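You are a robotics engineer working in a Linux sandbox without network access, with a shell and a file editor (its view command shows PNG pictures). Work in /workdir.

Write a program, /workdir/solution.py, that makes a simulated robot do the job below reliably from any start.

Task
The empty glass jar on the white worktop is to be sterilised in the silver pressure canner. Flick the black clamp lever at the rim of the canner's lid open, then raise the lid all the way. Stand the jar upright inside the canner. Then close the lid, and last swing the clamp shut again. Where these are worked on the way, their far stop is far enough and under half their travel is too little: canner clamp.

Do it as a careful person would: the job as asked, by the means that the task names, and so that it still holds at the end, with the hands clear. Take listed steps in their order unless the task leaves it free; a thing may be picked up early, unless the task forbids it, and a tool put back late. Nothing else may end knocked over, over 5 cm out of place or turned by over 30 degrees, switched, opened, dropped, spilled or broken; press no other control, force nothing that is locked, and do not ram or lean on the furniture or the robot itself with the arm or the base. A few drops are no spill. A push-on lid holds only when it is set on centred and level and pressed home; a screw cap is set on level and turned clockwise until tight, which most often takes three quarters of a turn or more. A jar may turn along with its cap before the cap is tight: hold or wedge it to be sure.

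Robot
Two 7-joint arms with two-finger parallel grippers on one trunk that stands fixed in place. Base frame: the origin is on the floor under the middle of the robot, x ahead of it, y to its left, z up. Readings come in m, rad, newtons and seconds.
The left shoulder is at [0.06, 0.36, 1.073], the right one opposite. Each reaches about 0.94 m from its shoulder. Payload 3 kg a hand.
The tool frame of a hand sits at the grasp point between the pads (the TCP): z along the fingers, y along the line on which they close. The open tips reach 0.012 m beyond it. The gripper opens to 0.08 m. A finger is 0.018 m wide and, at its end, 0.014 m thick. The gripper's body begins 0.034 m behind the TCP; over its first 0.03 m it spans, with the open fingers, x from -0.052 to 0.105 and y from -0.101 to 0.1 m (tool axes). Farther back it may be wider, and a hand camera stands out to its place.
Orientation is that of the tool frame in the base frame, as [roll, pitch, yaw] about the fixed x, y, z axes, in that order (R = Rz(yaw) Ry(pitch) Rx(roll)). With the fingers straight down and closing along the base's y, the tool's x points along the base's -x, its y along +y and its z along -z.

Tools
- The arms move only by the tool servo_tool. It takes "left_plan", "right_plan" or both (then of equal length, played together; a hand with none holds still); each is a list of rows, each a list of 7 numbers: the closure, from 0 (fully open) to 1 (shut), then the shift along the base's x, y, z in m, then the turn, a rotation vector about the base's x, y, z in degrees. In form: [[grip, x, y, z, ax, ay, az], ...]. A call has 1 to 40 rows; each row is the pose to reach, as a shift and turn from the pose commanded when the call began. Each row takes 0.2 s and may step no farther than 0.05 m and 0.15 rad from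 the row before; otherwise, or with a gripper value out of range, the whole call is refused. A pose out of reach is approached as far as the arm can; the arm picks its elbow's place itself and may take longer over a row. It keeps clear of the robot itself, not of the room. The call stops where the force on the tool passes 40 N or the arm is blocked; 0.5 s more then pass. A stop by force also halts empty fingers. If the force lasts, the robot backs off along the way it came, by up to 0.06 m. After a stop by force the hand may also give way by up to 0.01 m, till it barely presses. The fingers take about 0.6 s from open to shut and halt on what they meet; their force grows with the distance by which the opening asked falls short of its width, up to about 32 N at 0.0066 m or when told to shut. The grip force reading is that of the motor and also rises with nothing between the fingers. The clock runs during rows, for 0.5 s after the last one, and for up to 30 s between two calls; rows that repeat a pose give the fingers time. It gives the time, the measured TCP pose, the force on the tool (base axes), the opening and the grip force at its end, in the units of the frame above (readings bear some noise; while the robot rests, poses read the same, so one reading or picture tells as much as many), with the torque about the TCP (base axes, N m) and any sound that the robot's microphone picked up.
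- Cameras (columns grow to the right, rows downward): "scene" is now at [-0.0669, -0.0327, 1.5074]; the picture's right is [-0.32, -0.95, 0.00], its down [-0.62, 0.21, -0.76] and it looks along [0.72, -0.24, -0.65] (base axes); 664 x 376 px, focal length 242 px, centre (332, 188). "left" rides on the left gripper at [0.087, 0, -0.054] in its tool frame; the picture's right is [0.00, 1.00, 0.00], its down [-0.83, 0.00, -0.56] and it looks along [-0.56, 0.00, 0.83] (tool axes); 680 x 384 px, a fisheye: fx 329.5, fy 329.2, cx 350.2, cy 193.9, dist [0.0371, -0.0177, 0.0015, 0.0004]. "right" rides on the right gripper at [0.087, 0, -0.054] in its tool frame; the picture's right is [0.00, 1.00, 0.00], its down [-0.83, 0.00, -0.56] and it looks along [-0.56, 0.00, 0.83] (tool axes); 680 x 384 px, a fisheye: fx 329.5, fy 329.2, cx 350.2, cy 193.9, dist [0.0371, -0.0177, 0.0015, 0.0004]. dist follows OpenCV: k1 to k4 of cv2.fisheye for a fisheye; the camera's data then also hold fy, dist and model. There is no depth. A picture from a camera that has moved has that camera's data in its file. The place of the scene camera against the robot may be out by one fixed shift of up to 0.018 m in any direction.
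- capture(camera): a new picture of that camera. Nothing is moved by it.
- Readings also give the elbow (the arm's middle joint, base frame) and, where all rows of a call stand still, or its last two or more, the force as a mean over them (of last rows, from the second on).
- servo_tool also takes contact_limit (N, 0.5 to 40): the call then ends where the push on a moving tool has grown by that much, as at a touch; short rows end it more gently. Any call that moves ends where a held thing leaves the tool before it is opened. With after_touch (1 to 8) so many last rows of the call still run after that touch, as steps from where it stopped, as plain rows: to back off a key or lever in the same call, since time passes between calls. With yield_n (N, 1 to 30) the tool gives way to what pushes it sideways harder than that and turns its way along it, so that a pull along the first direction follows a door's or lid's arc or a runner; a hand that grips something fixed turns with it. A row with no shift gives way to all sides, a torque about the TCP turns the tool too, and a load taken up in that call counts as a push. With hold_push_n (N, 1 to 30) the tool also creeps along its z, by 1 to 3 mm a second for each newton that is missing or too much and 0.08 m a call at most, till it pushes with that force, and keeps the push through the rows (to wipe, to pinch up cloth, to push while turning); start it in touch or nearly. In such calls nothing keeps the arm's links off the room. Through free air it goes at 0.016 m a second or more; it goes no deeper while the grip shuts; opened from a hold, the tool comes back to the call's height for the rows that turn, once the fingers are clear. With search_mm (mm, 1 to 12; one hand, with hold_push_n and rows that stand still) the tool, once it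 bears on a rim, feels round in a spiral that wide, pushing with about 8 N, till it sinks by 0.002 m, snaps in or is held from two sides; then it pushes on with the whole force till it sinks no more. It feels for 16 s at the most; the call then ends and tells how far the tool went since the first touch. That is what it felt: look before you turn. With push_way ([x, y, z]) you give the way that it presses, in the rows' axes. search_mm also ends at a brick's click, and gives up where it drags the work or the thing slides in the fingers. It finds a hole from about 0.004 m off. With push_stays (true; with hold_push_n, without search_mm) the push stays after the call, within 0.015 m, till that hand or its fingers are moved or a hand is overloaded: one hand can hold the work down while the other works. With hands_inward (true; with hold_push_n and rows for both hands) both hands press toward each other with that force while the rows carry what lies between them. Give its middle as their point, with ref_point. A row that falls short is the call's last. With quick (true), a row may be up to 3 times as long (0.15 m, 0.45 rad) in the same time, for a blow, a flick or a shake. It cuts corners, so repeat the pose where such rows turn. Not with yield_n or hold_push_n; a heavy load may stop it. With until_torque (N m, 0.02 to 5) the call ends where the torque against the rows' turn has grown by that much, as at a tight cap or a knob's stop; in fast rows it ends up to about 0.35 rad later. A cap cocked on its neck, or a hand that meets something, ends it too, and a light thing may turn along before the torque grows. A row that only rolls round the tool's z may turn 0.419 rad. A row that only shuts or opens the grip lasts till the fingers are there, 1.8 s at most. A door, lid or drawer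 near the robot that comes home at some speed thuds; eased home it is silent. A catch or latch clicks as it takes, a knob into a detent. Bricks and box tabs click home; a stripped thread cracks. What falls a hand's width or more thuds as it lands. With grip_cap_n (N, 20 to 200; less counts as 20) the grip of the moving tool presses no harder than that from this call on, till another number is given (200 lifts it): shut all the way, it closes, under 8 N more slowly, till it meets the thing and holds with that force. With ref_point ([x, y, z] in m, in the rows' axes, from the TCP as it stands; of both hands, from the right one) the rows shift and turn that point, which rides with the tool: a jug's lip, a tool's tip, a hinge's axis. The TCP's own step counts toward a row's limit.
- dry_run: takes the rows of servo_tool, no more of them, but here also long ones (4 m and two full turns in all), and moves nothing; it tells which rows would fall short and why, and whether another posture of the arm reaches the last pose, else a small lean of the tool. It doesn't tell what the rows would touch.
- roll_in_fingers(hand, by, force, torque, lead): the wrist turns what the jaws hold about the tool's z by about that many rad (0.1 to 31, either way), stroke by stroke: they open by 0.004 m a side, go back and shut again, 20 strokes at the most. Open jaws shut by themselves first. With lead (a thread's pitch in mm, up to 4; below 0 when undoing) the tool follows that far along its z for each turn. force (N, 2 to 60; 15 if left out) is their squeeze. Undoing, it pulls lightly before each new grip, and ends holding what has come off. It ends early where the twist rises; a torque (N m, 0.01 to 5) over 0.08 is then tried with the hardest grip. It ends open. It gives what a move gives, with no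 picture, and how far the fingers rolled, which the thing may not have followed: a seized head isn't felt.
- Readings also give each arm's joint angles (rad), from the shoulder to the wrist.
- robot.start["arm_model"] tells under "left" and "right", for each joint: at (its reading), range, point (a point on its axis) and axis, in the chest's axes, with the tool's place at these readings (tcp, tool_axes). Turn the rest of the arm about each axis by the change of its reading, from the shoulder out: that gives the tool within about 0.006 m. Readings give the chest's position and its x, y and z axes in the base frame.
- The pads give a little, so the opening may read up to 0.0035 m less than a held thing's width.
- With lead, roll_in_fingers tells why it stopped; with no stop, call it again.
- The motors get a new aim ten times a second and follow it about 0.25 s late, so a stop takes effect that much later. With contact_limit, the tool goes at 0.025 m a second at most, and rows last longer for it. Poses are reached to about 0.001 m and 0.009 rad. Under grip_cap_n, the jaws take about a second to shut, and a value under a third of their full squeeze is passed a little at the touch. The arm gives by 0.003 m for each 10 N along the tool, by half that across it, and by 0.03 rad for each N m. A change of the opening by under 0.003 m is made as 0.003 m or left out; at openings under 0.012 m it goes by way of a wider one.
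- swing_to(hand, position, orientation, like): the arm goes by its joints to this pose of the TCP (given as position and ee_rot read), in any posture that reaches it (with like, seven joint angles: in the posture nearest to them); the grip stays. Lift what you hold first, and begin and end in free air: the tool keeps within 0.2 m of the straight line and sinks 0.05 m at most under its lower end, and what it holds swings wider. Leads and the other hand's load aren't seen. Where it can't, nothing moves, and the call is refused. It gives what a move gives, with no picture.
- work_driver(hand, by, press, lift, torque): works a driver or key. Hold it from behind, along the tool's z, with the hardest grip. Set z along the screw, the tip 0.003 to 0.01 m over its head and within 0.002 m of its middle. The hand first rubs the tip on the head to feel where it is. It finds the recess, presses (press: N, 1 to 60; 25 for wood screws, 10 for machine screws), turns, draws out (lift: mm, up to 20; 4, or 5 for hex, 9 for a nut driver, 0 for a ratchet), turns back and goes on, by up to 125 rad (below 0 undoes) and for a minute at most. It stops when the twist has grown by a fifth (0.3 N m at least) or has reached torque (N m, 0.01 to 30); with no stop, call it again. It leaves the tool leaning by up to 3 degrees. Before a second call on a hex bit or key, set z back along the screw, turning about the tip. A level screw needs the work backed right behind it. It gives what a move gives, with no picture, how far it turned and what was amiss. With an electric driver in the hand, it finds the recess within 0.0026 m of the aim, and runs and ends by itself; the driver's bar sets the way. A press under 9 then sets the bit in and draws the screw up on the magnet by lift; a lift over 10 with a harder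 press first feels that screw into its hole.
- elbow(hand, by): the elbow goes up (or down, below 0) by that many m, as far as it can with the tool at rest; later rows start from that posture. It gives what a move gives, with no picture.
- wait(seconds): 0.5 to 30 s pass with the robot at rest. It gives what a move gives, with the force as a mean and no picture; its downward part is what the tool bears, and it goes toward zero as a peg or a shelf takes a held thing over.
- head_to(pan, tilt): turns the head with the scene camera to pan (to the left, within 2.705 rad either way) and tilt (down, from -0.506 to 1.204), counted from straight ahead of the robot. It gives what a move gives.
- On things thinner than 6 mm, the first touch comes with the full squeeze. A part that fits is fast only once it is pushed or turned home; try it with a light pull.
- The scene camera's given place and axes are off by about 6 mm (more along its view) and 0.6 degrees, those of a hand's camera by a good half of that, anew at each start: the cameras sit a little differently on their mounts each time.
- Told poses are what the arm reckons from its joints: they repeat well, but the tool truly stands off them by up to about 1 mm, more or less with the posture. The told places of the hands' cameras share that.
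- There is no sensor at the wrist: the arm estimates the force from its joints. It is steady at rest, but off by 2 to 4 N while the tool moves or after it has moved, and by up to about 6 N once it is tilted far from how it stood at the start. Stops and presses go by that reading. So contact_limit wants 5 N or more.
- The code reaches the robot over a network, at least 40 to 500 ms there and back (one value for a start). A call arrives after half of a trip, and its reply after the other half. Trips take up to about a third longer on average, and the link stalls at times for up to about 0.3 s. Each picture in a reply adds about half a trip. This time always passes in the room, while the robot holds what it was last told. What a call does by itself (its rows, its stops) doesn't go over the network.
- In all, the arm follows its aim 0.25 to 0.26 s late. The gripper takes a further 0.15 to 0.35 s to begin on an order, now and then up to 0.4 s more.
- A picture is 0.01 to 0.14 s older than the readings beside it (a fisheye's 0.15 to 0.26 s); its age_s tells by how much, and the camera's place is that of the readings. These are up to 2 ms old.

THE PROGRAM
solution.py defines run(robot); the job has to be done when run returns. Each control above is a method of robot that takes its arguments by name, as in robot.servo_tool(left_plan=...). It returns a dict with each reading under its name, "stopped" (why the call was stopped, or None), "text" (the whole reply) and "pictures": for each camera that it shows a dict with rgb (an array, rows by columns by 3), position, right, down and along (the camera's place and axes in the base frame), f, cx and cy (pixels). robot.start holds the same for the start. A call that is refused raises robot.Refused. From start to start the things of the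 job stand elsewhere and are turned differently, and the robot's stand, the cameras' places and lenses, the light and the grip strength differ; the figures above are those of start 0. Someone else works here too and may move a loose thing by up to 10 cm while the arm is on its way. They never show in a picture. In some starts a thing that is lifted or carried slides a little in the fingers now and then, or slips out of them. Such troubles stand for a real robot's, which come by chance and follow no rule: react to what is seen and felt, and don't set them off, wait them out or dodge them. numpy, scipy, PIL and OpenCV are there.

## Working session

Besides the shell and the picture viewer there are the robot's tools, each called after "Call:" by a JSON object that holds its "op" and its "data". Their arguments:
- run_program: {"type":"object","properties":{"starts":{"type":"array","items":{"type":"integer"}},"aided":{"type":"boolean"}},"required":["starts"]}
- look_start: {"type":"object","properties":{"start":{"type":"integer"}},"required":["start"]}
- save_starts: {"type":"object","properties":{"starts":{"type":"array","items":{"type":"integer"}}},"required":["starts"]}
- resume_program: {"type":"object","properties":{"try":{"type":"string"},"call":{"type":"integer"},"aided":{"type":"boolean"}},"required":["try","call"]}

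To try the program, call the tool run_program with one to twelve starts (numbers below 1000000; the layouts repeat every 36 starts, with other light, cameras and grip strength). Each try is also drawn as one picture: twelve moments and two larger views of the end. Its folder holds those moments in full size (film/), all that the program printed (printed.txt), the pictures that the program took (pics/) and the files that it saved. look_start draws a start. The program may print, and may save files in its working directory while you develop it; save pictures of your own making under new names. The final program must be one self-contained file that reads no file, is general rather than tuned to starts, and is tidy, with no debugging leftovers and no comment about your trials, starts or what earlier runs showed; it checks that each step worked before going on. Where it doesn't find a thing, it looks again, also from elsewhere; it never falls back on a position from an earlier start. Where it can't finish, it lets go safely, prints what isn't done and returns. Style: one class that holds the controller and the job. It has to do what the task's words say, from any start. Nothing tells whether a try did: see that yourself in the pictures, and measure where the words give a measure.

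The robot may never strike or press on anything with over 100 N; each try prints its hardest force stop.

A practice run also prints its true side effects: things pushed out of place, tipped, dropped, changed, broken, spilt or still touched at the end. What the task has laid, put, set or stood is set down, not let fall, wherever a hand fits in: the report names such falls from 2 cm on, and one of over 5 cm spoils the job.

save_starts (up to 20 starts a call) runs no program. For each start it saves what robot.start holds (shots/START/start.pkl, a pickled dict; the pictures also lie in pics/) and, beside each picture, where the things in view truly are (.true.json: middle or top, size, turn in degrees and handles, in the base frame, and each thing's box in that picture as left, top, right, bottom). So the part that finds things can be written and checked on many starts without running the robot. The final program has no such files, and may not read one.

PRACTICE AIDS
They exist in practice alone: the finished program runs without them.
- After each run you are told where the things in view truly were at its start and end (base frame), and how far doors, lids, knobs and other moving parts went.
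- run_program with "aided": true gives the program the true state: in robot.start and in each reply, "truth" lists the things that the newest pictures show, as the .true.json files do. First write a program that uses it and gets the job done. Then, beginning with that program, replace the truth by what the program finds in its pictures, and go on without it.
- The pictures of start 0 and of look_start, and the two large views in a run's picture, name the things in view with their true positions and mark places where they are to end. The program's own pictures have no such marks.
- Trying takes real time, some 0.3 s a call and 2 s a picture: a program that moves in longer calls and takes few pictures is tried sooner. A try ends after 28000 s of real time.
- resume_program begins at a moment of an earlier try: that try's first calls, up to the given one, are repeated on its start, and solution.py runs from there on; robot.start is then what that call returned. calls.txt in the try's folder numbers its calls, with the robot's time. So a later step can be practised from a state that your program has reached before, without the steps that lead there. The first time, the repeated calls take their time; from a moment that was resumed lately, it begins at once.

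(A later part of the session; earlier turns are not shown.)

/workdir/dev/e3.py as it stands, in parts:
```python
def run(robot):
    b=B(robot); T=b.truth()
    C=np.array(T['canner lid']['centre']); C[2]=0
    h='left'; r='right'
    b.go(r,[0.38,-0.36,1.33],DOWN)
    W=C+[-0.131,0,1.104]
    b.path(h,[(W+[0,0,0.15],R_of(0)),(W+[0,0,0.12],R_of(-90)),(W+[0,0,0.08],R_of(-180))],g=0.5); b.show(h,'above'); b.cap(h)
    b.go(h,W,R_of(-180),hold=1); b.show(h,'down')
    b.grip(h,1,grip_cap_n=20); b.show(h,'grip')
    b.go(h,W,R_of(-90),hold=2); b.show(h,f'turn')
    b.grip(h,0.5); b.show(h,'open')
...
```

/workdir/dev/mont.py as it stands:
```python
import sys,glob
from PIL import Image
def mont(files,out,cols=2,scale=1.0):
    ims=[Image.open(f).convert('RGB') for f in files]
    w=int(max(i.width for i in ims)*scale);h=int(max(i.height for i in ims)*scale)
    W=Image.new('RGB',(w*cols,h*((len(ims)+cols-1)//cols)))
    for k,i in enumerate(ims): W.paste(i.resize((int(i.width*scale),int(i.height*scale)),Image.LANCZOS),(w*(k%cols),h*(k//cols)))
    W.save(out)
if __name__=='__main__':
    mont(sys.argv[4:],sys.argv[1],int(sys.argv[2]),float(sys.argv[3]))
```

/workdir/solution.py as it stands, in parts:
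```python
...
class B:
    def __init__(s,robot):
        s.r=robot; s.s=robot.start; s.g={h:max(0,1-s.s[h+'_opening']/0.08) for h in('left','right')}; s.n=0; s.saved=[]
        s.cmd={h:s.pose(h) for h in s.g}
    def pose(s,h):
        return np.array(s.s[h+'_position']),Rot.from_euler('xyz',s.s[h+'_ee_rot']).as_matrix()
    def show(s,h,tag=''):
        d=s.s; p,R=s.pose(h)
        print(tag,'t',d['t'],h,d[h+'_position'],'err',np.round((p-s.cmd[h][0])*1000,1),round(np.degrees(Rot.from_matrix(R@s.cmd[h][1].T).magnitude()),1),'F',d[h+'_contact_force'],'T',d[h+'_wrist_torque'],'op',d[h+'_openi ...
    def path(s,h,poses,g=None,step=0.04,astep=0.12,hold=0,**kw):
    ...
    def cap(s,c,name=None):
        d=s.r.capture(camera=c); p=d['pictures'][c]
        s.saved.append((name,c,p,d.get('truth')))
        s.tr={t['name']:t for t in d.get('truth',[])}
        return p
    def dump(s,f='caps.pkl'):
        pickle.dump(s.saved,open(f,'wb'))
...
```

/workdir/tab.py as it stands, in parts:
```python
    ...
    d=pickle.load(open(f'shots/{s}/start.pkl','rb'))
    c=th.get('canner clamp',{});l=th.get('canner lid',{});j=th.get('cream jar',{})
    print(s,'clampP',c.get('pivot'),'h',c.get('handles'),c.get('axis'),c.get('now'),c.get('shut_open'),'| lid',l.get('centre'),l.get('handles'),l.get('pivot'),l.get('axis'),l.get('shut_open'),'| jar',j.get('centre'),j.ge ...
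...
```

View /workdir/pics/m.png

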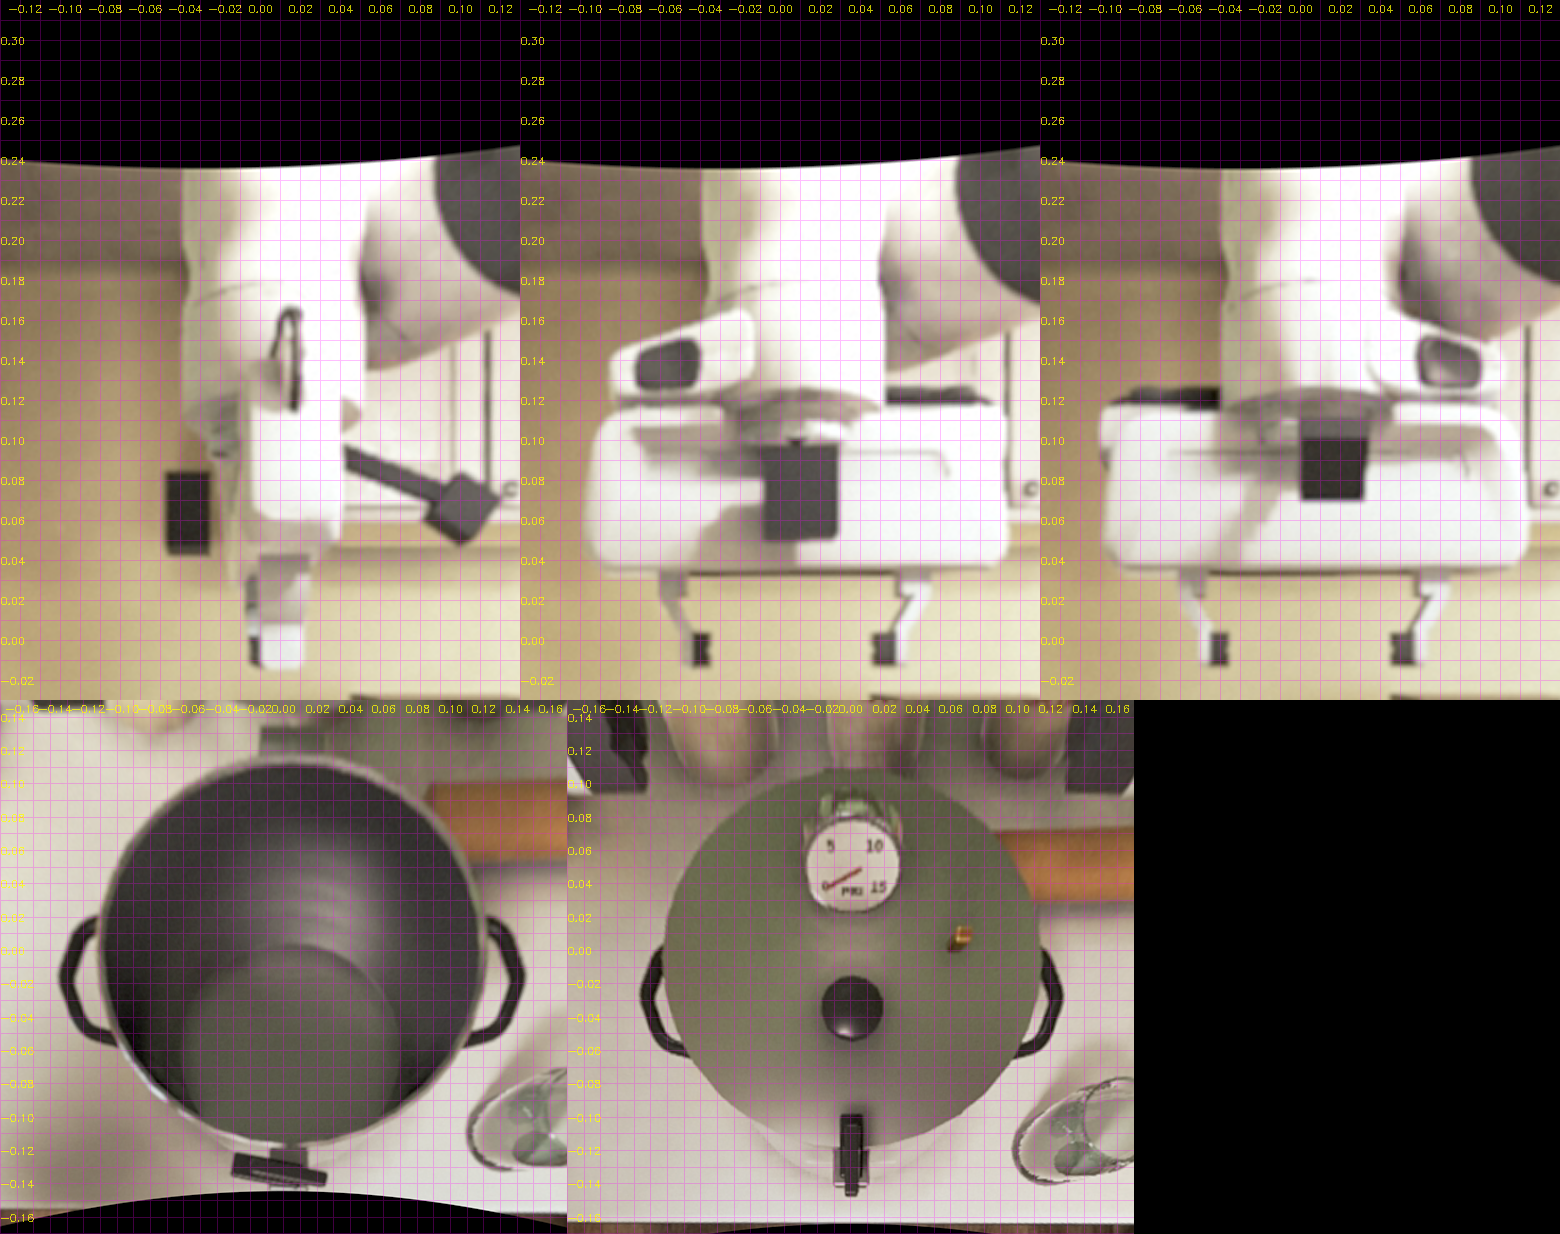

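```bash
cd /workdir; cat > dev/aided.py <<'E'
import pickle
import numpy as np
from scipy.spatial.transform import Rotation

UP=np.array([0,0,1.])
def turn(axis,deg): return Rotation.from_euler(axis,deg,degrees=True).as_matrix()
def down(yaw=0,pitch=0): return turn('z',yaw)@turn('y',180-pitch)
SH={'left':np.array([0.06,0.36]),'right':np.array([0.06,-0.36])}
PARK={'left':np.array([0.33,0.44,1.33]),'right':np.array([0.33,-0.42,1.33])}
HINGE=np.array([0.125,0,1.075]); KNOB=np.array([-0.05,0,1.105]); WING=np.array([-0.131,0,1.107])

class Job:
    def __init__(s,robot):
        s.r=robot; s.s=robot.start; s.g={h:0. for h in SH}; s.saved=[]; s.tr={}; s.log=[]
        s.cmd={h:s.pose(h) for h in SH}
        s.note(robot.start)
    def note(s,d):
        for t in d.get('truth',[]):
            if 'size' in t or 'pivot' in t: s.tr[t['name']]=t
    def pose(s,h): return np.array(s.s[h+'_position']),Rotation.from_euler('xyz',s.s[h+'_ee_rot']).as_matrix()
    def show(s,h,tag=''):
        d=s.s; p,R=s.pose(h)
        s.log.append((tag,h,d[h+'_joint angles'],d[h+'_position']))
        print(f"{tag:10s}",d['t'],h[0],d[h+'_position'],'err',np.round((p-s.cmd[h][0])*1000,1),round(np.degrees(Rotation.from_matrix(R@s.cmd[h][1].T).magnitude()),1),'F',d[h+'_contact_force'],'T',d[h+'_wrist_torque'],'op',d[h+'_opening'],d[h+'_grip_force'],'q',[round(x,2) for x in d[h+'_joint angles']],d['stopped'] or '',d.get('heard',''),*[l for l in d['text'].split('\n') if 'short' in l])
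    def move(s,h,poses,tag='',opening=None,step=0.04,astep=0.13,hold=0,**kw):
        if opening is not None: s.g[h]=1-opening/0.08
        p,R=s.cmd[h]; pts=[]
        for q,Q in poses:
            q=np.array(q,float); Q=R if Q is None else Q
            rv=Rotation.from_matrix(Q@R.T).as_rotvec()
            n=max(1,int(np.ceil(max(np.linalg.norm(q-p)/step,np.linalg.norm(rv)/astep))))
            for i in range(1,n+1): pts.append((p+(q-p)*i/n,Rotation.from_rotvec(rv*i/n).as_matrix()@R))
            p,R=q,Q
        pts+=[pts[-1]]*hold
        while pts:
            ch,pts=pts[:40],pts[40:]
            p0,R0=s.cmd[h]
            while len(ch)>1 and max(Rotation.from_matrix(Q@R0.T).magnitude() for q,Q in ch)>2.9: pts.insert(0,ch.pop())
            rows=[[float(x) for x in (s.g[h],*(q-p0),*Rotation.from_matrix(Q@R0.T).as_rotvec(degrees=True))] for q,Q in ch]
            s.s=s.r.servo_tool(**{h+'_plan':rows},**kw)
            s.cmd[h]=ch[-1]
            bad=s.s['stopped'] or np.linalg.norm(s.pose(h)[0]-ch[-1][0])>0.008
            s.show(h,('!!' if bad else '')+tag)
            if bad: s.cmd[h]=s.pose(h)
            if s.s['stopped']: return False
        return True
    def grip(s,h,opening,tag='grip',**kw):
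        s.g[h]=float(np.clip(1-opening/0.08,0,1))
        s.s=s.r.servo_tool(**{h+'_plan':[[s.g[h],0,0,0,0,0,0]]*2},**kw); s.show(h,tag)
        return s.s[h+'_opening']
    def look(s,c,name):
        d=s.r.capture(camera=c); p=d['pictures'][c]; s.note(d)
        s.saved.append((name,c,{k:v for k,v in p.items() if k!='rgb'},d.get('truth'),s.pose(c) if c!='scene' else None,s.s.get(c+'_opening')))
        l=s.tr.get('canner lid',{}); j=s.tr.get('cream jar',{})
        print('   look',name,'lid',l.get('pivot'),l.get('axis'),l.get('now'),'clamp',s.tr.get('canner clamp',{}).get('now'),'jar',j.get('centre'),j.get('tilt'))
        return p
    def at(s,p): return s.C+turn('z',s.yaw)@np.array(p,float)
    def canner_truth(s):
        l=s.tr['canner lid']; s.yaw=np.degrees(np.arctan2(-l['axis'][0],l['axis'][1]))
        s.C=np.array(l['pivot'])-turn('z',s.yaw)@HINGE; s.C[2]=0
        s.clamp=s.tr['canner clamp']['now']
    def measure(s,name):
        s.move('left',[(s.at([-0.105,0,1.22]),down(s.yaw))],'look',opening=0.08,hold=2)
        s.look('left',name); s.canner_truth()
    def park(s,h):
        p,R=s.cmd[h]
        s.move(h,[(PARK[h],down())],'park')
    def turn_clamp(s,goal):
        h='left'; W=s.at(WING); y0=s.yaw+s.clamp-180; y1=s.yaw+goal-180
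        s.move(h,[(W+0.08*UP,down(s.yaw-90)),(W+0.03*UP,down(y0))],'over wing',opening=0.04)
        s.move(h,[(W,None)],'wing',contact_limit=8)
        s.grip(h,0,grip_cap_n=200)
        s.move(h,[(W,down(y1+3*np.sign(y1-y0)))],'turn',astep=0.08,hold=1)
        s.grip(h,0.04)
        s.move(h,[(W+0.04*UP,None),(W+0.08*UP,down(s.yaw-90))],'off wing')
    def lid_point(s,a,p): return s.at(HINGE+turn('y',a)@(np.array(p)-HINGE))
    def knob(s,a): return s.lid_point(a,KNOB),down(s.yaw)
    def edge(s,a,out=0):
        return s.lid_point(a,[-0.05,-0.093-out,1.078]),turn('z',s.yaw)@turn('y',a-90)@down(90,90)
    def open_lid(s):
        l,r='left','right'
        K,R=s.knob(0)
        s.move(l,[(K+0.035*UP,R)],'over knob',opening=0.06)
        s.move(l,[(K,R)],'knob',contact_limit=8)
        s.grip(l,0,grip_cap_n=200)
        s.move(l,[s.knob(a) for a in range(2,31,2)],'lid30')
        p,R=s.edge(30,0.07)
        s.move(r,[([0.42,min(p[1]-0.05,-0.2),1.27],down(90,45)),(p,R)],'side',opening=0.05)
        s.move(r,[s.edge(30)],'edge',step=0.02)
        w=s.grip(r,0,grip_cap_n=20); s.grip(r,w+0.006)
        s.grip(l,0.06)
        K=s.cmd[l][0]
        s.move(l,[(K+0.06*UP,None),(PARK[l],down())],'park')
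        s.move(r,[s.edge(a) for a in range(33,97,3)],'lid96')
        s.move(r,[s.edge(a) for a in (98,100,102)],'lid100',contact_limit=5)
        s.grip(r,0.05)
        s.leave_edge(100)
    def leave_edge(s,a):
        p,R=s.edge(a,0.05)
        s.move('right',[(p,R),([min(p[0],s.C[0]-0.05),p[1]-0.03,1.25],None),([0.42,min(p[1]-0.05,-0.2),1.27],down(90,45)),(PARK['right'],down())],'leave')
    def close_lid(s):
        l,r='left','right'
        s.park(l)
        p,R=s.edge(100,0.05)
        s.move(r,[([0.42,min(p[1]-0.05,-0.2),1.27],down(90,45)),([s.C[0]-0.05,p[1]-0.03,1.25],R),(p,R)],'side',opening=0.05)
        s.move(r,[s.edge(100)],'edge',step=0.02)
        w=s.grip(r,0,grip_cap_n=20); s.grip(r,w+0.006)
        s.move(r,[s.edge(a) for a in np.linspace(100,30.8,24)[1:]],'lid30')
        K,R=s.knob(30)
        s.move(l,[(K+[-0.08,0.08,0.09],R),(K+0.05*UP,R)],'over knob',opening=0.06,hold=2); s.look(l,'knob30')
        s.move(l,[(K,R)],'knob',contact_limit=8)
        s.grip(l,0,grip_cap_n=200)
        s.grip(r,0.05)
        s.leave_edge(30)
        s.move(l,[s.knob(a) for a in range(28,3,-2)],'lid4')
        s.move(l,[s.knob(a) for a in (2,0,-1)],'lid0',contact_limit=7)
        s.grip(l,0.06)
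        s.move(l,[(s.cmd[l][0]+0.05*UP,None)],'off knob')
    def reach(s,h,p): return np.linalg.norm(np.array(p[:2])-SH[h])
    def lean(s,h,p,yaw):
        """pose over p, leaning outward as far as the reach needs"""
        d=np.array(p[:2])-SH[h]; rho=np.linalg.norm(d)
        for t in range(0,40,3):
            a=np.radians(t)
            if np.hypot(rho-0.207*np.sin(a)-0.088*np.cos(a),p[2]-1.073+0.207*np.cos(a)-0.088*np.sin(a))<0.705: break
        return np.array(p,float),Rotation.from_rotvec(a*np.array([d[1],-d[0],0])/rho).as_matrix()@down(yaw)
    def grasp_yaw(s,h,J):
        d=s.C[:2]-J[:2]; yaw=np.degrees(np.arctan2(d[1],d[0]))
        e=J[:2]-SH[h]; az=np.degrees(np.arctan2(e[1],e[0]))
        return min(yaw,az+105) if h=='left' else yaw
    def pick(s,h):
        for k in range(4):
            J=np.array(s.tr['cream jar']['centre'])
            s.move(h,[s.lean(h,[min(J[0]-0.1,s.C[0]-0.05),J[1],1.25],0)],'jar look',opening=0.08,hold=2); s.look(h,'jar_wide')
            J=np.array(s.tr['cream jar']['centre'])
            yaw=s.grasp_yaw(h,J); xs=min(J[0],s.C[0]+0.04)
            s.move(h,[s.lean(h,[min(xs,s.C[0]-0.03),J[1],1.16],yaw),s.lean(h,[xs,J[1],1.065],yaw),s.lean(h,[*J[:2],1.06],yaw)],'over jar',hold=2); s.look(h,'jar_near')
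            J2=np.array(s.tr['cream jar']['centre'])
            if np.linalg.norm(J2-J)>0.004:
                s.move(h,[s.lean(h,[xs,J[1],1.065],yaw),s.lean(h,[min(xs,s.C[0]-0.03),J[1],1.16],yaw)],'back'); continue
            s.move(h,[([*J[:2],1.035],down(yaw)),([*J[:2],1.009],None)],'jar',contact_limit=7)
            s.grip(h,0,grip_cap_n=200); s.look(h,'jar_gripped')
            s.move(h,[s.lean(h,[*J[:2],1.04],yaw)],'lift',step=0.015,hold=1); s.look(h,'jar_lifted')
            if s.s[h+'_opening']>0.055: return J,yaw
            s.grip(h,0.08); s.move(h,[s.lean(h,[xs,J[1],1.065],yaw),s.lean(h,[min(xs,s.C[0]-0.03),J[1],1.16],yaw)],'back')
    def jar(s):
        J=np.array(s.tr['cream jar']['centre'])
        h='right' if s.reach('right',s.C)<0.765 else 'left'
        print('hand',h,s.reach('right',s.C),s.reach('left',J))
        if h=='left' and s.reach('left',J)>0.765:
            s.park('left')
            J,yaw=s.pick('right')
            T=s.at([-0.06,-0.27,0])
            s.move('right',[([*T[:2],1.04],None)],'relay',step=0.03)
            s.move('right',[([*T[:2],1.0],None)],'set',contact_limit=6)
            s.grip('right',0.08); s.move('right',[([*T[:2],1.07],None)],'up',hold=2); s.look('right','jar_near')
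            s.move('right',[([*T[:2],1.2],None)],'up'); s.park('right')
        if h=='right': s.park('left')
        J,yaw=s.pick(h)
        xs=min(J[0],s.C[0]-0.01)
        s.move(h,[s.lean(h,[xs,J[1],1.06],yaw),s.lean(h,[xs,J[1],1.205],yaw),s.lean(h,[*s.C[:2],1.205],yaw)],'carry',step=0.03,hold=2); s.look(h,'over_pot')
        s.move(h,[s.lean(h,[*s.C[:2],z],yaw) for z in (1.17,1.14,1.11,1.08)]+[([*s.C[:2],1.055],down(yaw))],'lower',step=0.03,hold=2); s.look(h,'in_pot')
        s.move(h,[([*s.C[:2],1.0],None)],'set',contact_limit=6)
        s.grip(h,0.08)
        s.move(h,[([*s.C[:2],1.065],None)],'up',step=0.02,hold=2); s.look(h,'placed')
        s.move(h,[s.lean(h,[*s.C[:2],1.12],yaw),s.lean(h,s.at([-0.08,0,1.2]),yaw)],'up')
        if h=='right': s.park(h)
    def run(s):
        s.move('left',[([0.38,0.27,1.36],down())],'survey',hold=2); s.look('left','survey')
        s.move('right',[([0.38,-0.2,1.33],down())],'survey',hold=2); s.look('right','survey')
        s.canner_truth(); s.park('right')
        s.measure('shut'); s.turn_clamp(90); s.measure('unclamped')
        s.open_lid(); s.measure('open')
        s.jar(); s.measure('open_jar')
        s.close_lid(); s.measure('closed'); s.turn_clamp(0); s.measure('end'); s.park('left')
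def run(robot):
    j=Job(robot)
    try: j.run()
    finally: pickle.dump((j.saved,j.log),open('caps.pkl','wb'))
    print('.\n'*1200)
E
cp dev/aided.py solution.py
```

```text
(no output)
```

Call:
{"op": "run_program", "data": {"starts": [0], "aided": true}}

```text
start 0: the program ran to its end; ended at 180 s after 81 calls; force stops 0; side effects: none; picture: runs/008_start0/film.png
truly, at the start (base frame, m): canner clamp middle [0.473, 0.04, 1.094], turned to 0.0 degrees (shut 0.0, open 90.0); canner lid middle [0.6, 0.04, 1.08], turned to -0.0 degrees (shut 0.0, open 100.0); cream jar middle [0.519, -0.175, 0.959], turned -78.0 degrees
truly, at the end (base frame, m): canner clamp middle [0.473, 0.034, 1.094], turned to 0.0 degrees (shut 0.0, open 90.0); canner lid middle [0.6, 0.038, 1.08], turned to -0.0 degrees (shut 0.0, open 100.0)
truly, parts that move: canner clamp turns from 0 (shut) to 90 (open) degrees: 0 at the start, 0 to 90 on the way, 0 at the end; canner lid turns from 0 (shut) to 100 (open) degrees: -0 at the start, -0 to 100 on the way, -0 at the end; canner vent turns from 0 (shut) to 50 (open) degrees: -0 at the start, -0 to 0.1 on the way, 0 at the end; baking right drawer slides from 0 (shut) to 345 (open) mm: 0 at the start, 0 to 0 on the way, 0 at the end; kitchen scale tare button slides from 0 (shut) to 2 (open) mm: -0 at the start, -0 to -0 on the way, -0 at the end; baking left drawer slides from 0 (shut) to 345 (open) mm: 0 at the start, 0 to 0 on the way, 0 at the end
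, -0.9, 1.0] T [0.12, -0.04, -0.07] op 0.0801 0.1 q [0.3, -0.82, -0.29, 2.06, -0.22, 1.87, 0.03]  
.
.
.
.
.
.
.
.
.
.
.
.
.
.
.
.
.
.
.
.
.
.
.
.
.
.
.
.
.
.
.
.
.
.
.
.
.
.
.
.
.
.
.
.
.
.
.
.
.
.
.
.
.
.
.
.
.
.
.
.
.
.
.
.
.
.
.
.
.
.
.
.
.
.
.
.
.
.
.
.
.
.
.
.
.
.
.
.
.
.
.
.
.
.
.
.
.
.
.
.
.
.
.
.
.
.
.
.
.
.
.
.
.
.
.
.
.
.
.
.
.
.
.
.
.
.
.
.
.
.
.
.
.
.
.
.
.
.
.
.
.
.
.
.
.
.
.
.
.
.
.
.
.
.
.
.
.
.
.
.
.
.
.
.
.
.
.
.
.
.
.
.
.
.
.
.
.
.
.
.
.
.
.
.
.
.
.
.
.
.
.
.
.
.
.
.
.
.
.
.
.
.
.
.
.
.
.
.
.
.
.
.
.
.
.
.
.
.
.
.
.
.
.
.
.
.
.
.
.
.
.
.
.
.
.
.
.
.
.
.
.
.
.
.
.
.
.
.
.
.
.
.
.
.
.
.
.
.
.
.
.
.
.
.
.
.
.
.
.
.
.
.
.
.
.
.
.
.
.
.
.
.
.
.
.
.
.
.
.
.
.
.
.
.
.
.
.
.
.
.
.
.
.
.
.
.
.
.
.
.
.
.
.
.
.
.
.
.
.
.
.
.
.
.
.
.
.
.
.
.
.
.
.
.
.
.
.
.
.
.
.
.
.
.
.
.
.
.
.
.
.
.
.
.
.
.
.
.
.
.
.
.
.
.
.
.
.
.
.
.
.
.
.
.
.
.
.
.
.
.
.
.
.
.
.
.
.
.
.
.
.
.
.
.
.
.
.
.
.
.
.
.
.
.
.
.
.
.
.
.
.
.
.
.
.
.
.
.
.
.
.
.
.
.
.
.
.
.
.
.
.
.
.
.
.
.
.
.
.
.
.
.
.
.
.
.
.
.
.
.
.
.
.
.
.
.
.
.
.
.
.
.
.
.
.
.
.
.
.
.
.
.
.
.
.
.
.
.
.
.
.
.
.
.
.
.
.
.
.
.
.
.
.
.
.
.
.
.
.
.
.
.
.
.
.
.
.
.
.
.
.
.
.
.
.
.
.
.
.
.
.
.
.
.
.
.
.
.
.
.
.
.
.
.
.
.
.
.
.
.
.
.
.
.
.
.
.
.
.
.
.
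.
.
.
.
.
.
.
.
.
.
.
.
.
.
.
.
.
.
.
.
.
.
.
.
.
.
.
.
.
.
.
.
.
.
.
.
.
.
.
.
.
.
.
.
.
.
.
.
.
.
.
.
.
.
.
.
.
.
.
.
.
.
.
.
.
.
.
.
.
.
.
.
.
.
.
.
.
.
.
.
.
.
.
.
.
.
.
.
.
.
.
.
.
.
.
.
.
.
.
.
.
.
.
.
.
.
.
.
.
.
.
.
.
.
.
.
.
.
.
.
.
.
.
.
.
.
.
.
.
.
.
.
.
.
.
.
.
.
.
.
.
.
.
.
.
.
.
.
.
.
.
.
.
.
.
.
.
.
.
.
.
.
.
.
.
.
.
.
.
.
.
.
.
.
.
.
.
.
.
.
.
.
.
.
.
.
.
.
.
.
.
.
.
.
.
.
.
.
.
.
.
.
.
.
.
.
.
.
.
.
.
.
.
.
.
.
.
.
.
.
.
.
.
.
.
.
.
.
.
.
.
.
.
.
.
.
.
.
.
.
.
.
.
.
.
.
.
.
.
.
.
.
.
.
.
.
.
.
.
.
.
.
.
.
.
.
.
.
.
.
.
.
.
.
.
.
.
.
.
.
.
.
.
.
.
.
.
.
.
.
.
.
.
.
.
.
.
.
.
.
.
.
.
.
.
.
.
.
.
.
.
.
.
.
.
.
.
.
.
.
.
.
.
.
.
.
.
.
.
.
.
.
.
.
.
.
.
.
.
.
.
.
.
.
.
.
.
.
.
.
.
.
.
.
.
.
.
.
.
.
.
.
.
.
.
.
.
.
.
.
.
.
.
.
.
.
.
.
.
.
.
.
.
.
.
.
.
.
.
.
.
.
.
.
.
.
.
.
.
.
.
.
.
.
.
.
.
.
.
.
.
.
.
.
.
.
.
.
.
.
.
.
.
.
.
.
.
.
.
.
.
.
.
.
.
.
.
.
.
.
.
.
.
.
.
.
.
.
.
.
.
.
.
.
.
.
.
.
.
.
.
.
.
.
.
.
.
.
.
.
.
.
.
.
.
.
.
.
.
.
.
.
.
.
.
.
.
.
.
.
.
.
.
.
.
.
.
.
.
.
.
.
.
.
.
.
.
.
.
.
.
.
.
.
.
.
.
.
.
.
.
.
.
.
.
.
.
.
.
.
.
.
.
.
.
.
.
.
.
.
.
.
.
.
.
.
.
.
.
.
.
.
.
.
.
.
.
.
.
.
.
.
.
.
.
.
.
.
.
.
.
.
.
.
.
.
.
.
.
.
.
.
.
.
.
.
.
.
.
.
.
.
.
.
.
.
.
.
.
.
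.
.
.
.
.
.
.
.
.
.
.
.
.
.
.
.
.
.
.
.
.
.
.
.
.
.
.
.
.
.
.
.
.
.
.
.
.
.
.
.
.
.
.
.
.
.
.
.
.
```

```bash
cd /workdir; grep -v '^\.$' runs/008_start0/printed.txt | sed 's/ q \[.*\] / /; s/T \[[^]]*\]//' | cut -c1-190 | grep -v "^look\|^park"; python3 - <<'E'
s=open('/workdir/dev/aided.py').read()
s=s.replace("    print('.\\n'*1200)\n","")
s=s.replace("UP=np.array([0,0,1.])","LOG=[]\ndef print(*a): LOG.append(' '.join(map(str,a)))\nUP=np.array([0,0,1.])")
s=s.replace("finally: pickle.dump((j.saved,j.log),open('caps.pkl','wb'))","finally:\n        pickle.dump((j.saved,j.log),open('caps.pkl','wb')); open('log.txt','w').write('\\n'.join(LOG))")
open('/workdir/dev/aided.py','w').write(s)
E
python3 dev/mont.py pics/m.png 3 0.8 $(ls runs/008_start0/pics/*.png | tail -16 | head -15)
```

```text
survey     2.0 l [0.3796, 0.27, 1.3596] err [-0.4  0.  -0.4] 0.0 F [0.4, -0.8, 0.1]  op 0.0801 0.1  
   look survey lid [0.725, 0.04, 1.075] [0.0, 1.0, 0.0] -0.0 clamp 0.0 jar [0.519, -0.175, 0.959] 0
survey     4.0 r [0.3796, -0.2005, 1.3294] err [-0.4 -0.5 -0.6] 0.0 F [0.5, 0.2, -1.5]  op 0.0801 0.1  
   look survey lid [0.725, 0.04, 1.075] [0.0, 1.0, 0.0] -0.0 clamp 0.0 jar [0.519, -0.175, 0.959] 0
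   look shut lid [0.725, 0.04, 1.075] [0.0, 1.0, 0.0] -0.0 clamp 0.0 jar [0.519, -0.175, 0.959] 0
over wing  14.0 l [0.4688, 0.0395, 1.1446] err [-0.2 -0.5 -0.1] 0.2 F [-1.4, -1.4, 1.4]  op 0.04 0.1  
over wing  15.0 l [0.4694, 0.0398, 1.1367] err [ 0.4 -0.2 -0.3] 0.2 F [-0.4, -1.1, 0.1]  op 0.04 0.1  
wing       16.8 l [0.4691, 0.0395, 1.107] err [ 0.1 -0.5  0. ] 0.1 F [-0.5, 0.0, -0.5]  op 0.04 0.1  
grip       18.1 l [0.469, 0.0396, 1.107] err [ 0.  -0.4  0. ] 0.1 F [-0.8, 0.2, -0.6]  op 0.0078 32.3  
turn       23.1 l [0.469, 0.0396, 1.107] err [ 0.  -0.4  0. ] 1.3 F [-0.1, -1.0, 1.8]  op 0.0083 32.0  
grip       24.7 l [0.469, 0.0396, 1.107] err [ 0.  -0.4  0. ] 0.2 F [-0.6, -0.6, 1.0]  op 0.0403 0.1  
off wing   26.0 l [0.4686, 0.0403, 1.187] err [-0.4  0.3  0. ] 0.3 F [-0.7, -1.5, 0.4]  op 0.0403 0.1  
   look unclamped lid [0.725, 0.04, 1.075] [0.0, 1.0, 0.0] -0.0 clamp 90.0 jar [0.519, -0.175, 0.959] 0
over knob  30.9 l [0.5496, 0.0399, 1.1403] err [-0.4 -0.1  0.3] 0.2 F [-0.8, -1.2, 1.8]  op 0.0601 0.2  
knob       32.9 l [0.5496, 0.0398, 1.1048] err [-0.4 -0.2 -0.2] 0.2 F [-1.1, -0.4, 0.9]  op 0.0601 0.2  
grip       34.2 l [0.5496, 0.0398, 1.105] err [-0.4 -0.2  0. ] 0.2 F [-0.7, -0.2, 1.0]  op 0.0333 31.9  
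lid30      37.8 l [0.5888, 0.0399, 1.1875] err [ 0.4 -0.1 -1. ] 0.2 F [1.8, -1.6, -6.5]  op 0.0333 32.8  
side       43.2 r [0.5745, -0.123, 1.1642] err [-0.4  0.  -0.9] 0.4 F [-0.8, -1.9, 1.6]  op 0.0499 0.1  
edge       44.7 r [0.5751, -0.053, 1.1649] err [ 0.2 -0.  -0.2] 0.1 F [-0.6, -3.1, 3.0]  op 0.0499 0.1  
grip       48.0 r [0.5752, -0.0528, 1.1645] err [ 0.3  0.2 -0.6] 0.1 F [-3.3, -1.3, 2.3]  op 0.0133 21.3  
grip       50.1 r [0.5751, -0.0529, 1.1647] err [ 0.2  0.1 -0.4] 0.1 F [-2.8, 0.5, 1.4]  op 0.0192 0.1  
grip       51.5 l [0.5879, 0.0404, 1.1885] err [-0.5  0.4  0. ] 0.2 F [0.6, 0.0, 0.4]  op 0.0603 0.0  
lid96      60.2 r [0.7453, -0.0533, 1.2492] err [-1.  -0.3  0.5] 0.0 F [-2.2, 0.5, 2.0]  op 0.0192 0.1  
!!lid100   61.8 r [0.7595, -0.0525, 1.2468] err [-4.8  0.5  1.2] 1.2 F [0.1, -0.7, 2.8]  op 0.0192 0.1 stopped in row 3 (right hand): the force on the tool changed by as much as was asked; t
grip       63.1 r [0.7596, -0.0526, 1.2468] err [ 0.1 -0.1  0. ] 0.0 F [0.0, -0.7, 3.0]  op 0.0502 0.0  
leave      69.7 r [0.3296, -0.4207, 1.3297] err [-0.4 -0.7 -0.3] 0.5 F [1.7, 2.3, -0.3]  op 0.0502 0.2  
   look open lid [0.725, 0.041, 1.075] [-0.02, 1.0, 0.0] 100.0 clamp 90.0 jar [0.519, -0.175, 0.959] 0
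hand right 0.6711405522750536 0.7049155977845858
jar look   79.2 r [0.4193, -0.1757, 1.2495] err [ 0.3 -0.7 -0.5] 0.4 F [0.2, -0.5, -1.1]  op 0.0801 0.0  
   look jar_wide lid [0.725, 0.041, 1.075] [-0.02, 1.0, 0.0] 100.0 clamp 90.0 jar [0.519, -0.175, 0.959] 0
over jar   83.1 r [0.5192, -0.1752, 1.0592] err [ 0.2 -0.2 -0.8] 0.3 F [2.3, 1.8, 1.0]  op 0.0801 0.1  
   look jar_near lid [0.725, 0.041, 1.075] [-0.02, 1.0, 0.0] 100.0 clamp 90.0 jar [0.519, -0.175, 0.959] 0
jar        85.8 r [0.5192, -0.1751, 1.009] err [ 0.2 -0.1  0. ] 0.3 F [-0.1, 0.2, 0.5]  op 0.0801 0.0  
grip       87.5 r [0.5193, -0.1754, 1.0102] err [ 0.3 -0.4  1.2] 0.2 F [1.3, 0.0, 2.4]  op 0.0692 32.1  
   look jar_gripped lid [0.725, 0.041, 1.075] [-0.02, 1.0, 0.0] 100.0 clamp 90.0 jar [0.52, -0.175, 0.959] 0
lift       88.9 r [0.5188, -0.176, 1.0394] err [-0.2 -1.  -0.6] 0.3 F [0.4, -1.0, -6.1]  op 0.0692 31.6  
   look jar_lifted lid [0.725, 0.041, 1.075] [-0.02, 1.0, 0.0] 100.0 clamp 90.0 jar [0.519, -0.176, 0.988] 0
carry      92.8 r [0.6003, 0.0382, 1.2043] err [ 0.3 -0.3 -0.7] 0.3 F [1.8, 0.6, -3.9]  op 0.0692 31.2  
   look over_pot lid [0.725, 0.041, 1.075] [-0.02, 1.0, 0.0] 100.0 clamp 90.0 jar [0.601, 0.038, 1.153] 0
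lower      95.5 r [0.6, 0.0375, 1.0546] err [-0.  -1.  -0.4] 0.3 F [1.0, 1.0, -2.5]  op 0.0692 31.8  
   look in_pot lid [0.725, 0.041, 1.075] [-0.02, 1.0, 0.0] 100.0 clamp 90.0 jar [0.601, 0.038, 1.003] 0
!!set      98.2 r [0.6006, 0.0383, 1.0162] err [ 0.6 -0.2 16.2] 0.3 F [0.7, 0.8, -4.2]  op 0.0692 31.7 stopped in row 2 (right hand): the force on the tool changed by as much as was asked; t
grip       99.5 r [0.6006, 0.0384, 1.0163] err [0.  0.1 0.1] 0.0 F [0.8, 0.6, -1.5]  op 0.0801 0.0  
up         101.1 r [0.5997, 0.0378, 1.0649] err [-0.3 -0.7 -0.1] 0.0 F [1.1, 0.5, -0.3]  op 0.0801 0.1  
   look placed lid [0.725, 0.041, 1.075] [-0.02, 1.0, 0.0] 100.0 clamp 90.0 jar [0.601, 0.038, 0.965] 0
up         102.8 r [0.5197, 0.0365, 1.1999] err [-0.3 -0.4 -0.1] 0.4 F [1.1, -0.2, 1.2]  op 0.0801 0.1  
   look open_jar lid [0.725, 0.041, 1.075] [-0.02, 1.0, 0.0] 100.0 clamp 90.0 jar [0.601, 0.038, 0.965] 0
side       120.4 r [0.7612, -0.1013, 1.2467] err [ 0.   0.  -0.1] 0.4 F [-0.8, -2.8, 2.4]  op 0.0499 0.0  
edge       121.6 r [0.7603, -0.0514, 1.2469] err [ 0.1 -0.1  0.1] 0.3 F [-0.7, -1.9, 1.5]  op 0.0499 0.0  
grip       124.7 r [0.7591, -0.0513, 1.2469] err [-1.1  0.   0.1] 0.3 F [-1.9, -0.2, 1.9]  op 0.0133 18.5  
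grip       125.8 r [0.7599, -0.0518, 1.2468] err [-0.3 -0.5 -0. ] 0.3 F [0.7, 0.4, 1.4]  op 0.0192 0.2  
lid30      131.0 r [0.5773, -0.0551, 1.1675] err [-0.8 -0.1  0.3] 0.3 F [-2.7, -1.4, -0.2]  op 0.0198 1.3  
over knob  135.3 l [0.5885, 0.0385, 1.2387] err [0.  0.2 0.2] 0.2 F [0.1, -0.3, 0.0]  op 0.0601 0.0  
   look knob30 lid [0.725, 0.041, 1.075] [-0.03, 1.0, 0.0] 29.8 clamp 90.0 jar [0.601, 0.038, 0.965] 0
knob       138.0 l [0.588, 0.0384, 1.1889] err [-0.5  0.1  0.4] 0.2 F [-0.6, -1.3, 0.8]  op 0.0601 0.0  
grip       139.9 l [0.5879, 0.0374, 1.189] err [-0.6 -0.9  0.5] 0.3 F [-0.5, -5.0, 1.8]  op 0.0333 31.9  
grip       141.2 r [0.5772, -0.0556, 1.1676] err [-0.9 -0.6  0.4] 0.2 F [-0.6, -0.4, 1.7]  op 0.0497 0.1  
leave      147.8 r [0.3293, -0.4202, 1.3296] err [-0.7 -0.2 -0.4] 0.4 F [0.8, 0.1, -0.2]  op 0.0497 0.0  
lid4       150.9 l [0.5507, 0.0363, 1.1172] err [-1.9 -1.3  0.1] 0.2 F [-4.5, -4.4, 1.2]  op 0.0333 31.9  
lid0       152.2 l [0.5482, 0.036, 1.1062] err [-1.3 -1.5  4.3] 0.3 F [-3.3, -4.6, 6.6]  op 0.0333 31.8  thud
grip       154.0 l [0.5482, 0.036, 1.1062] err [-1.3 -1.5  4.3] 0.3 F [-1.1, -1.4, 0.1]  op 0.0603 0.1  
off knob   155.0 l [0.5496, 0.0375, 1.1524] err [0.1 0.  0.5] 0.2 F [-0.2, -0.8, -0.8]  op 0.0603 0.0  
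   look closed lid [0.725, 0.041, 1.075] [-0.03, 1.0, 0.0] -0.0 clamp 90.0 jar [0.601, 0.038, 0.965] 0
over wing  160.2 l [0.4691, 0.0333, 1.1381] err [-0.  -0.   1.1] 0.1 F [-0.9, -1.2, 0.4]  op 0.04 0.0  
wing       162.0 l [0.469, 0.0338, 1.1069] err [-0.1  0.5 -0.1] 0.1 F [0.1, -0.7, 1.2]  op 0.04 0.1  
grip       163.4 l [0.4686, 0.0336, 1.1081] err [-0.5  0.3  1.1] 0.1 F [-1.4, -1.3, 1.1]  op 0.0078 32.4  
turn       168.3 l [0.4684, 0.0339, 1.1081] err [-0.7  0.6  1.1] 1.3 F [-0.8, -1.4, 0.9]  op 0.0083 31.9  
grip       169.7 l [0.4684, 0.0339, 1.1081] err [-0.7  0.6  1.1] 0.2 F [-0.8, 0.2, 1.5]  op 0.0403 0.1  
off wing   173.3 l [0.4688, 0.0339, 1.1874] err [-0.3  0.6  0.4] 0.3 F [-0.2, 0.1, 0.1]  op 0.0403 0.0  
   look end lid [0.725, 0.041, 1.075] [-0.03, 1.0, 0.0] -0.0 clamp 0.0 jar [0.601, 0.038, 0.965] 0
```

View /workdir/pics/m.png

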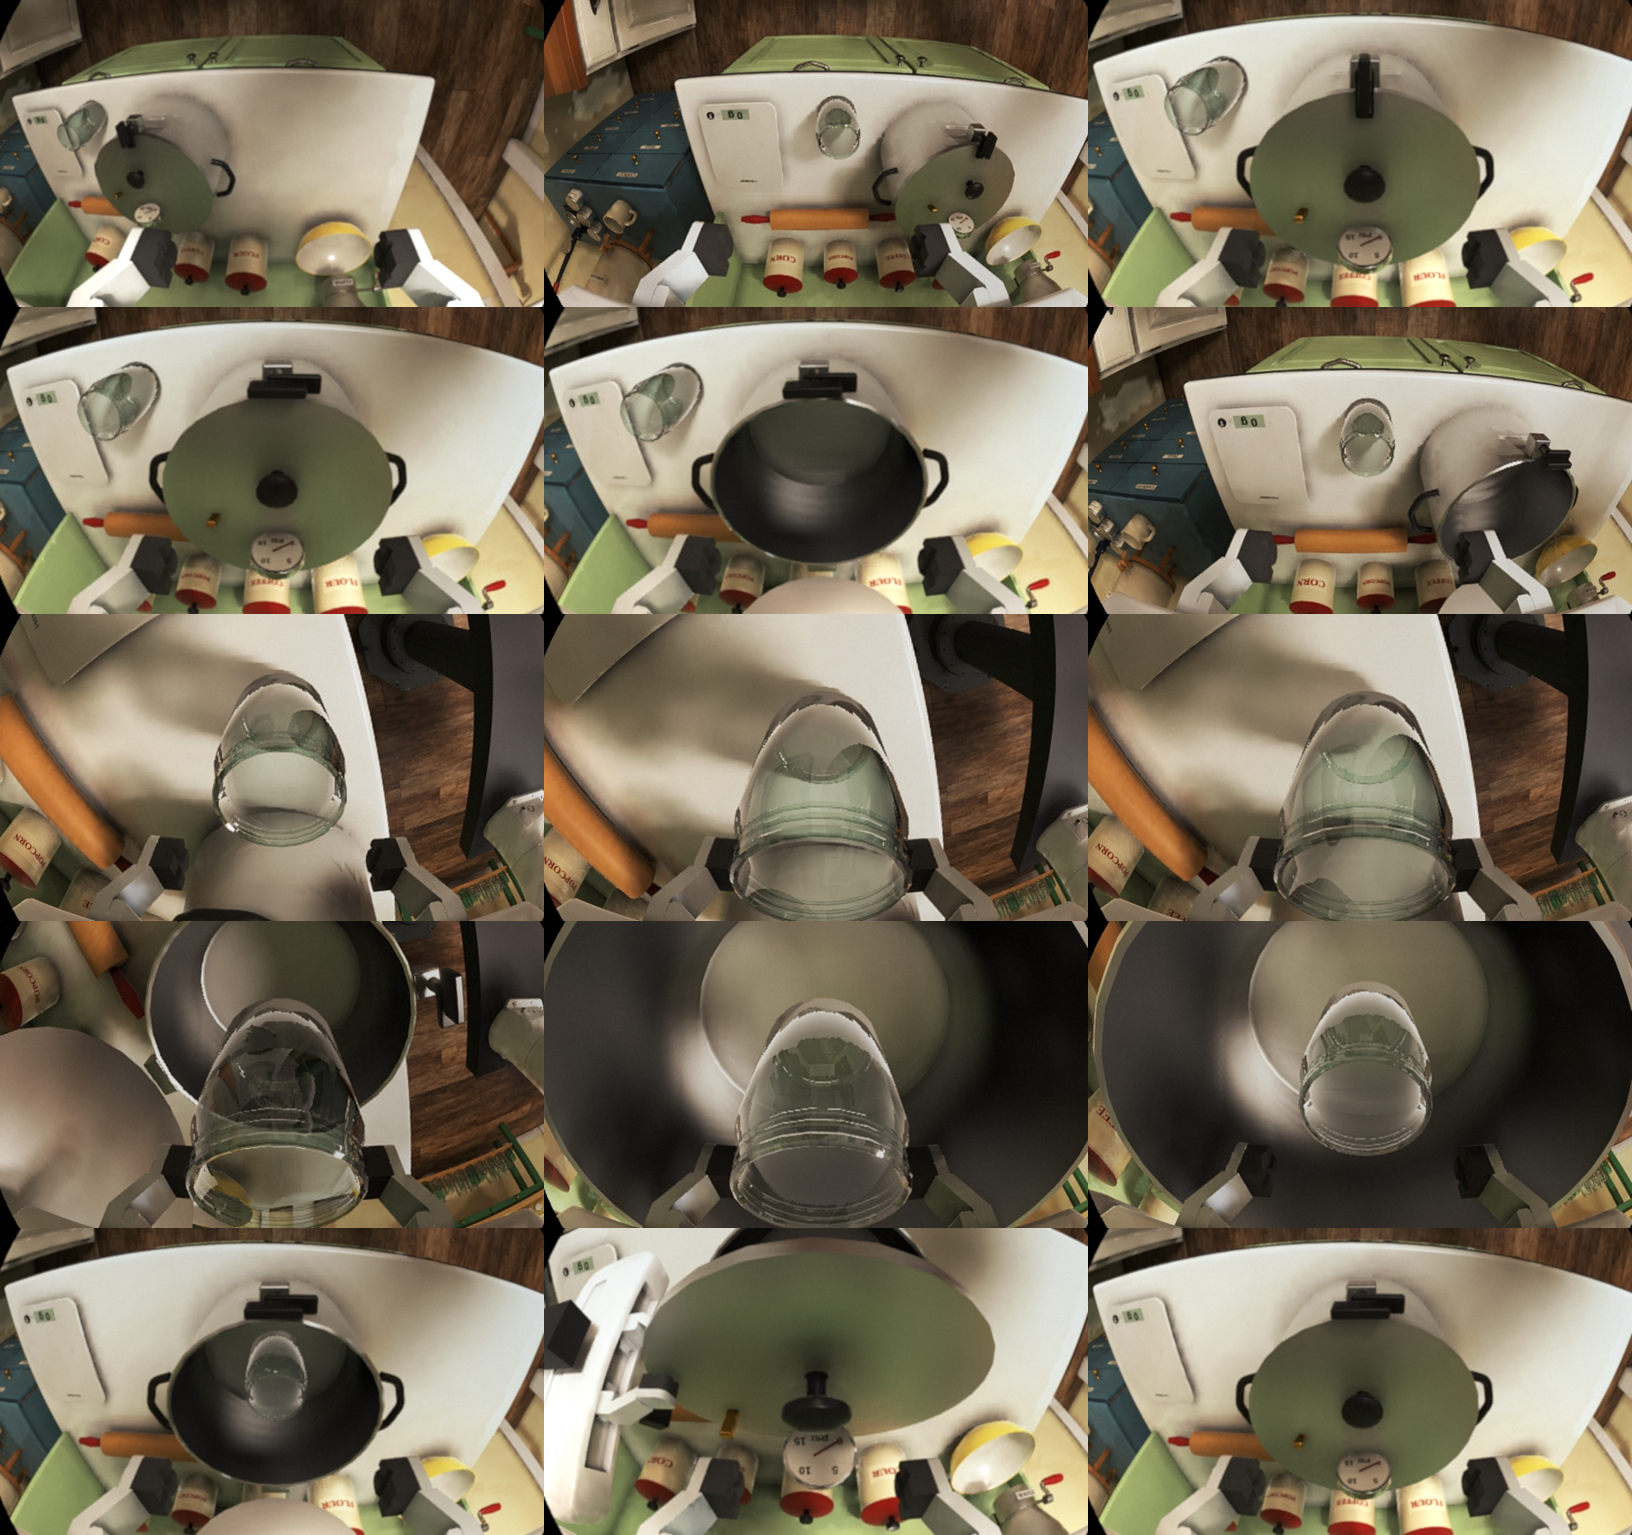

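```bash
cd /workdir; python3 - <<'E'
s=open('/workdir/dev/aided.py').read()
s=s.replace("(98,100,102)],'lid100'","(97,98,99,99.5,100,100.5,101)],'lid100'")
s=s.replace("for a in (2,0,-1)],'lid0'","for a in np.arange(3.5,-1.1,-0.5)],'lid0'")
s=s.replace("1.009],None)","1.011],None)")
open('/workdir/dev/aided.py','w').write(s)
E
cp dev/aided.py solution.py
```

```text
(no output)
```

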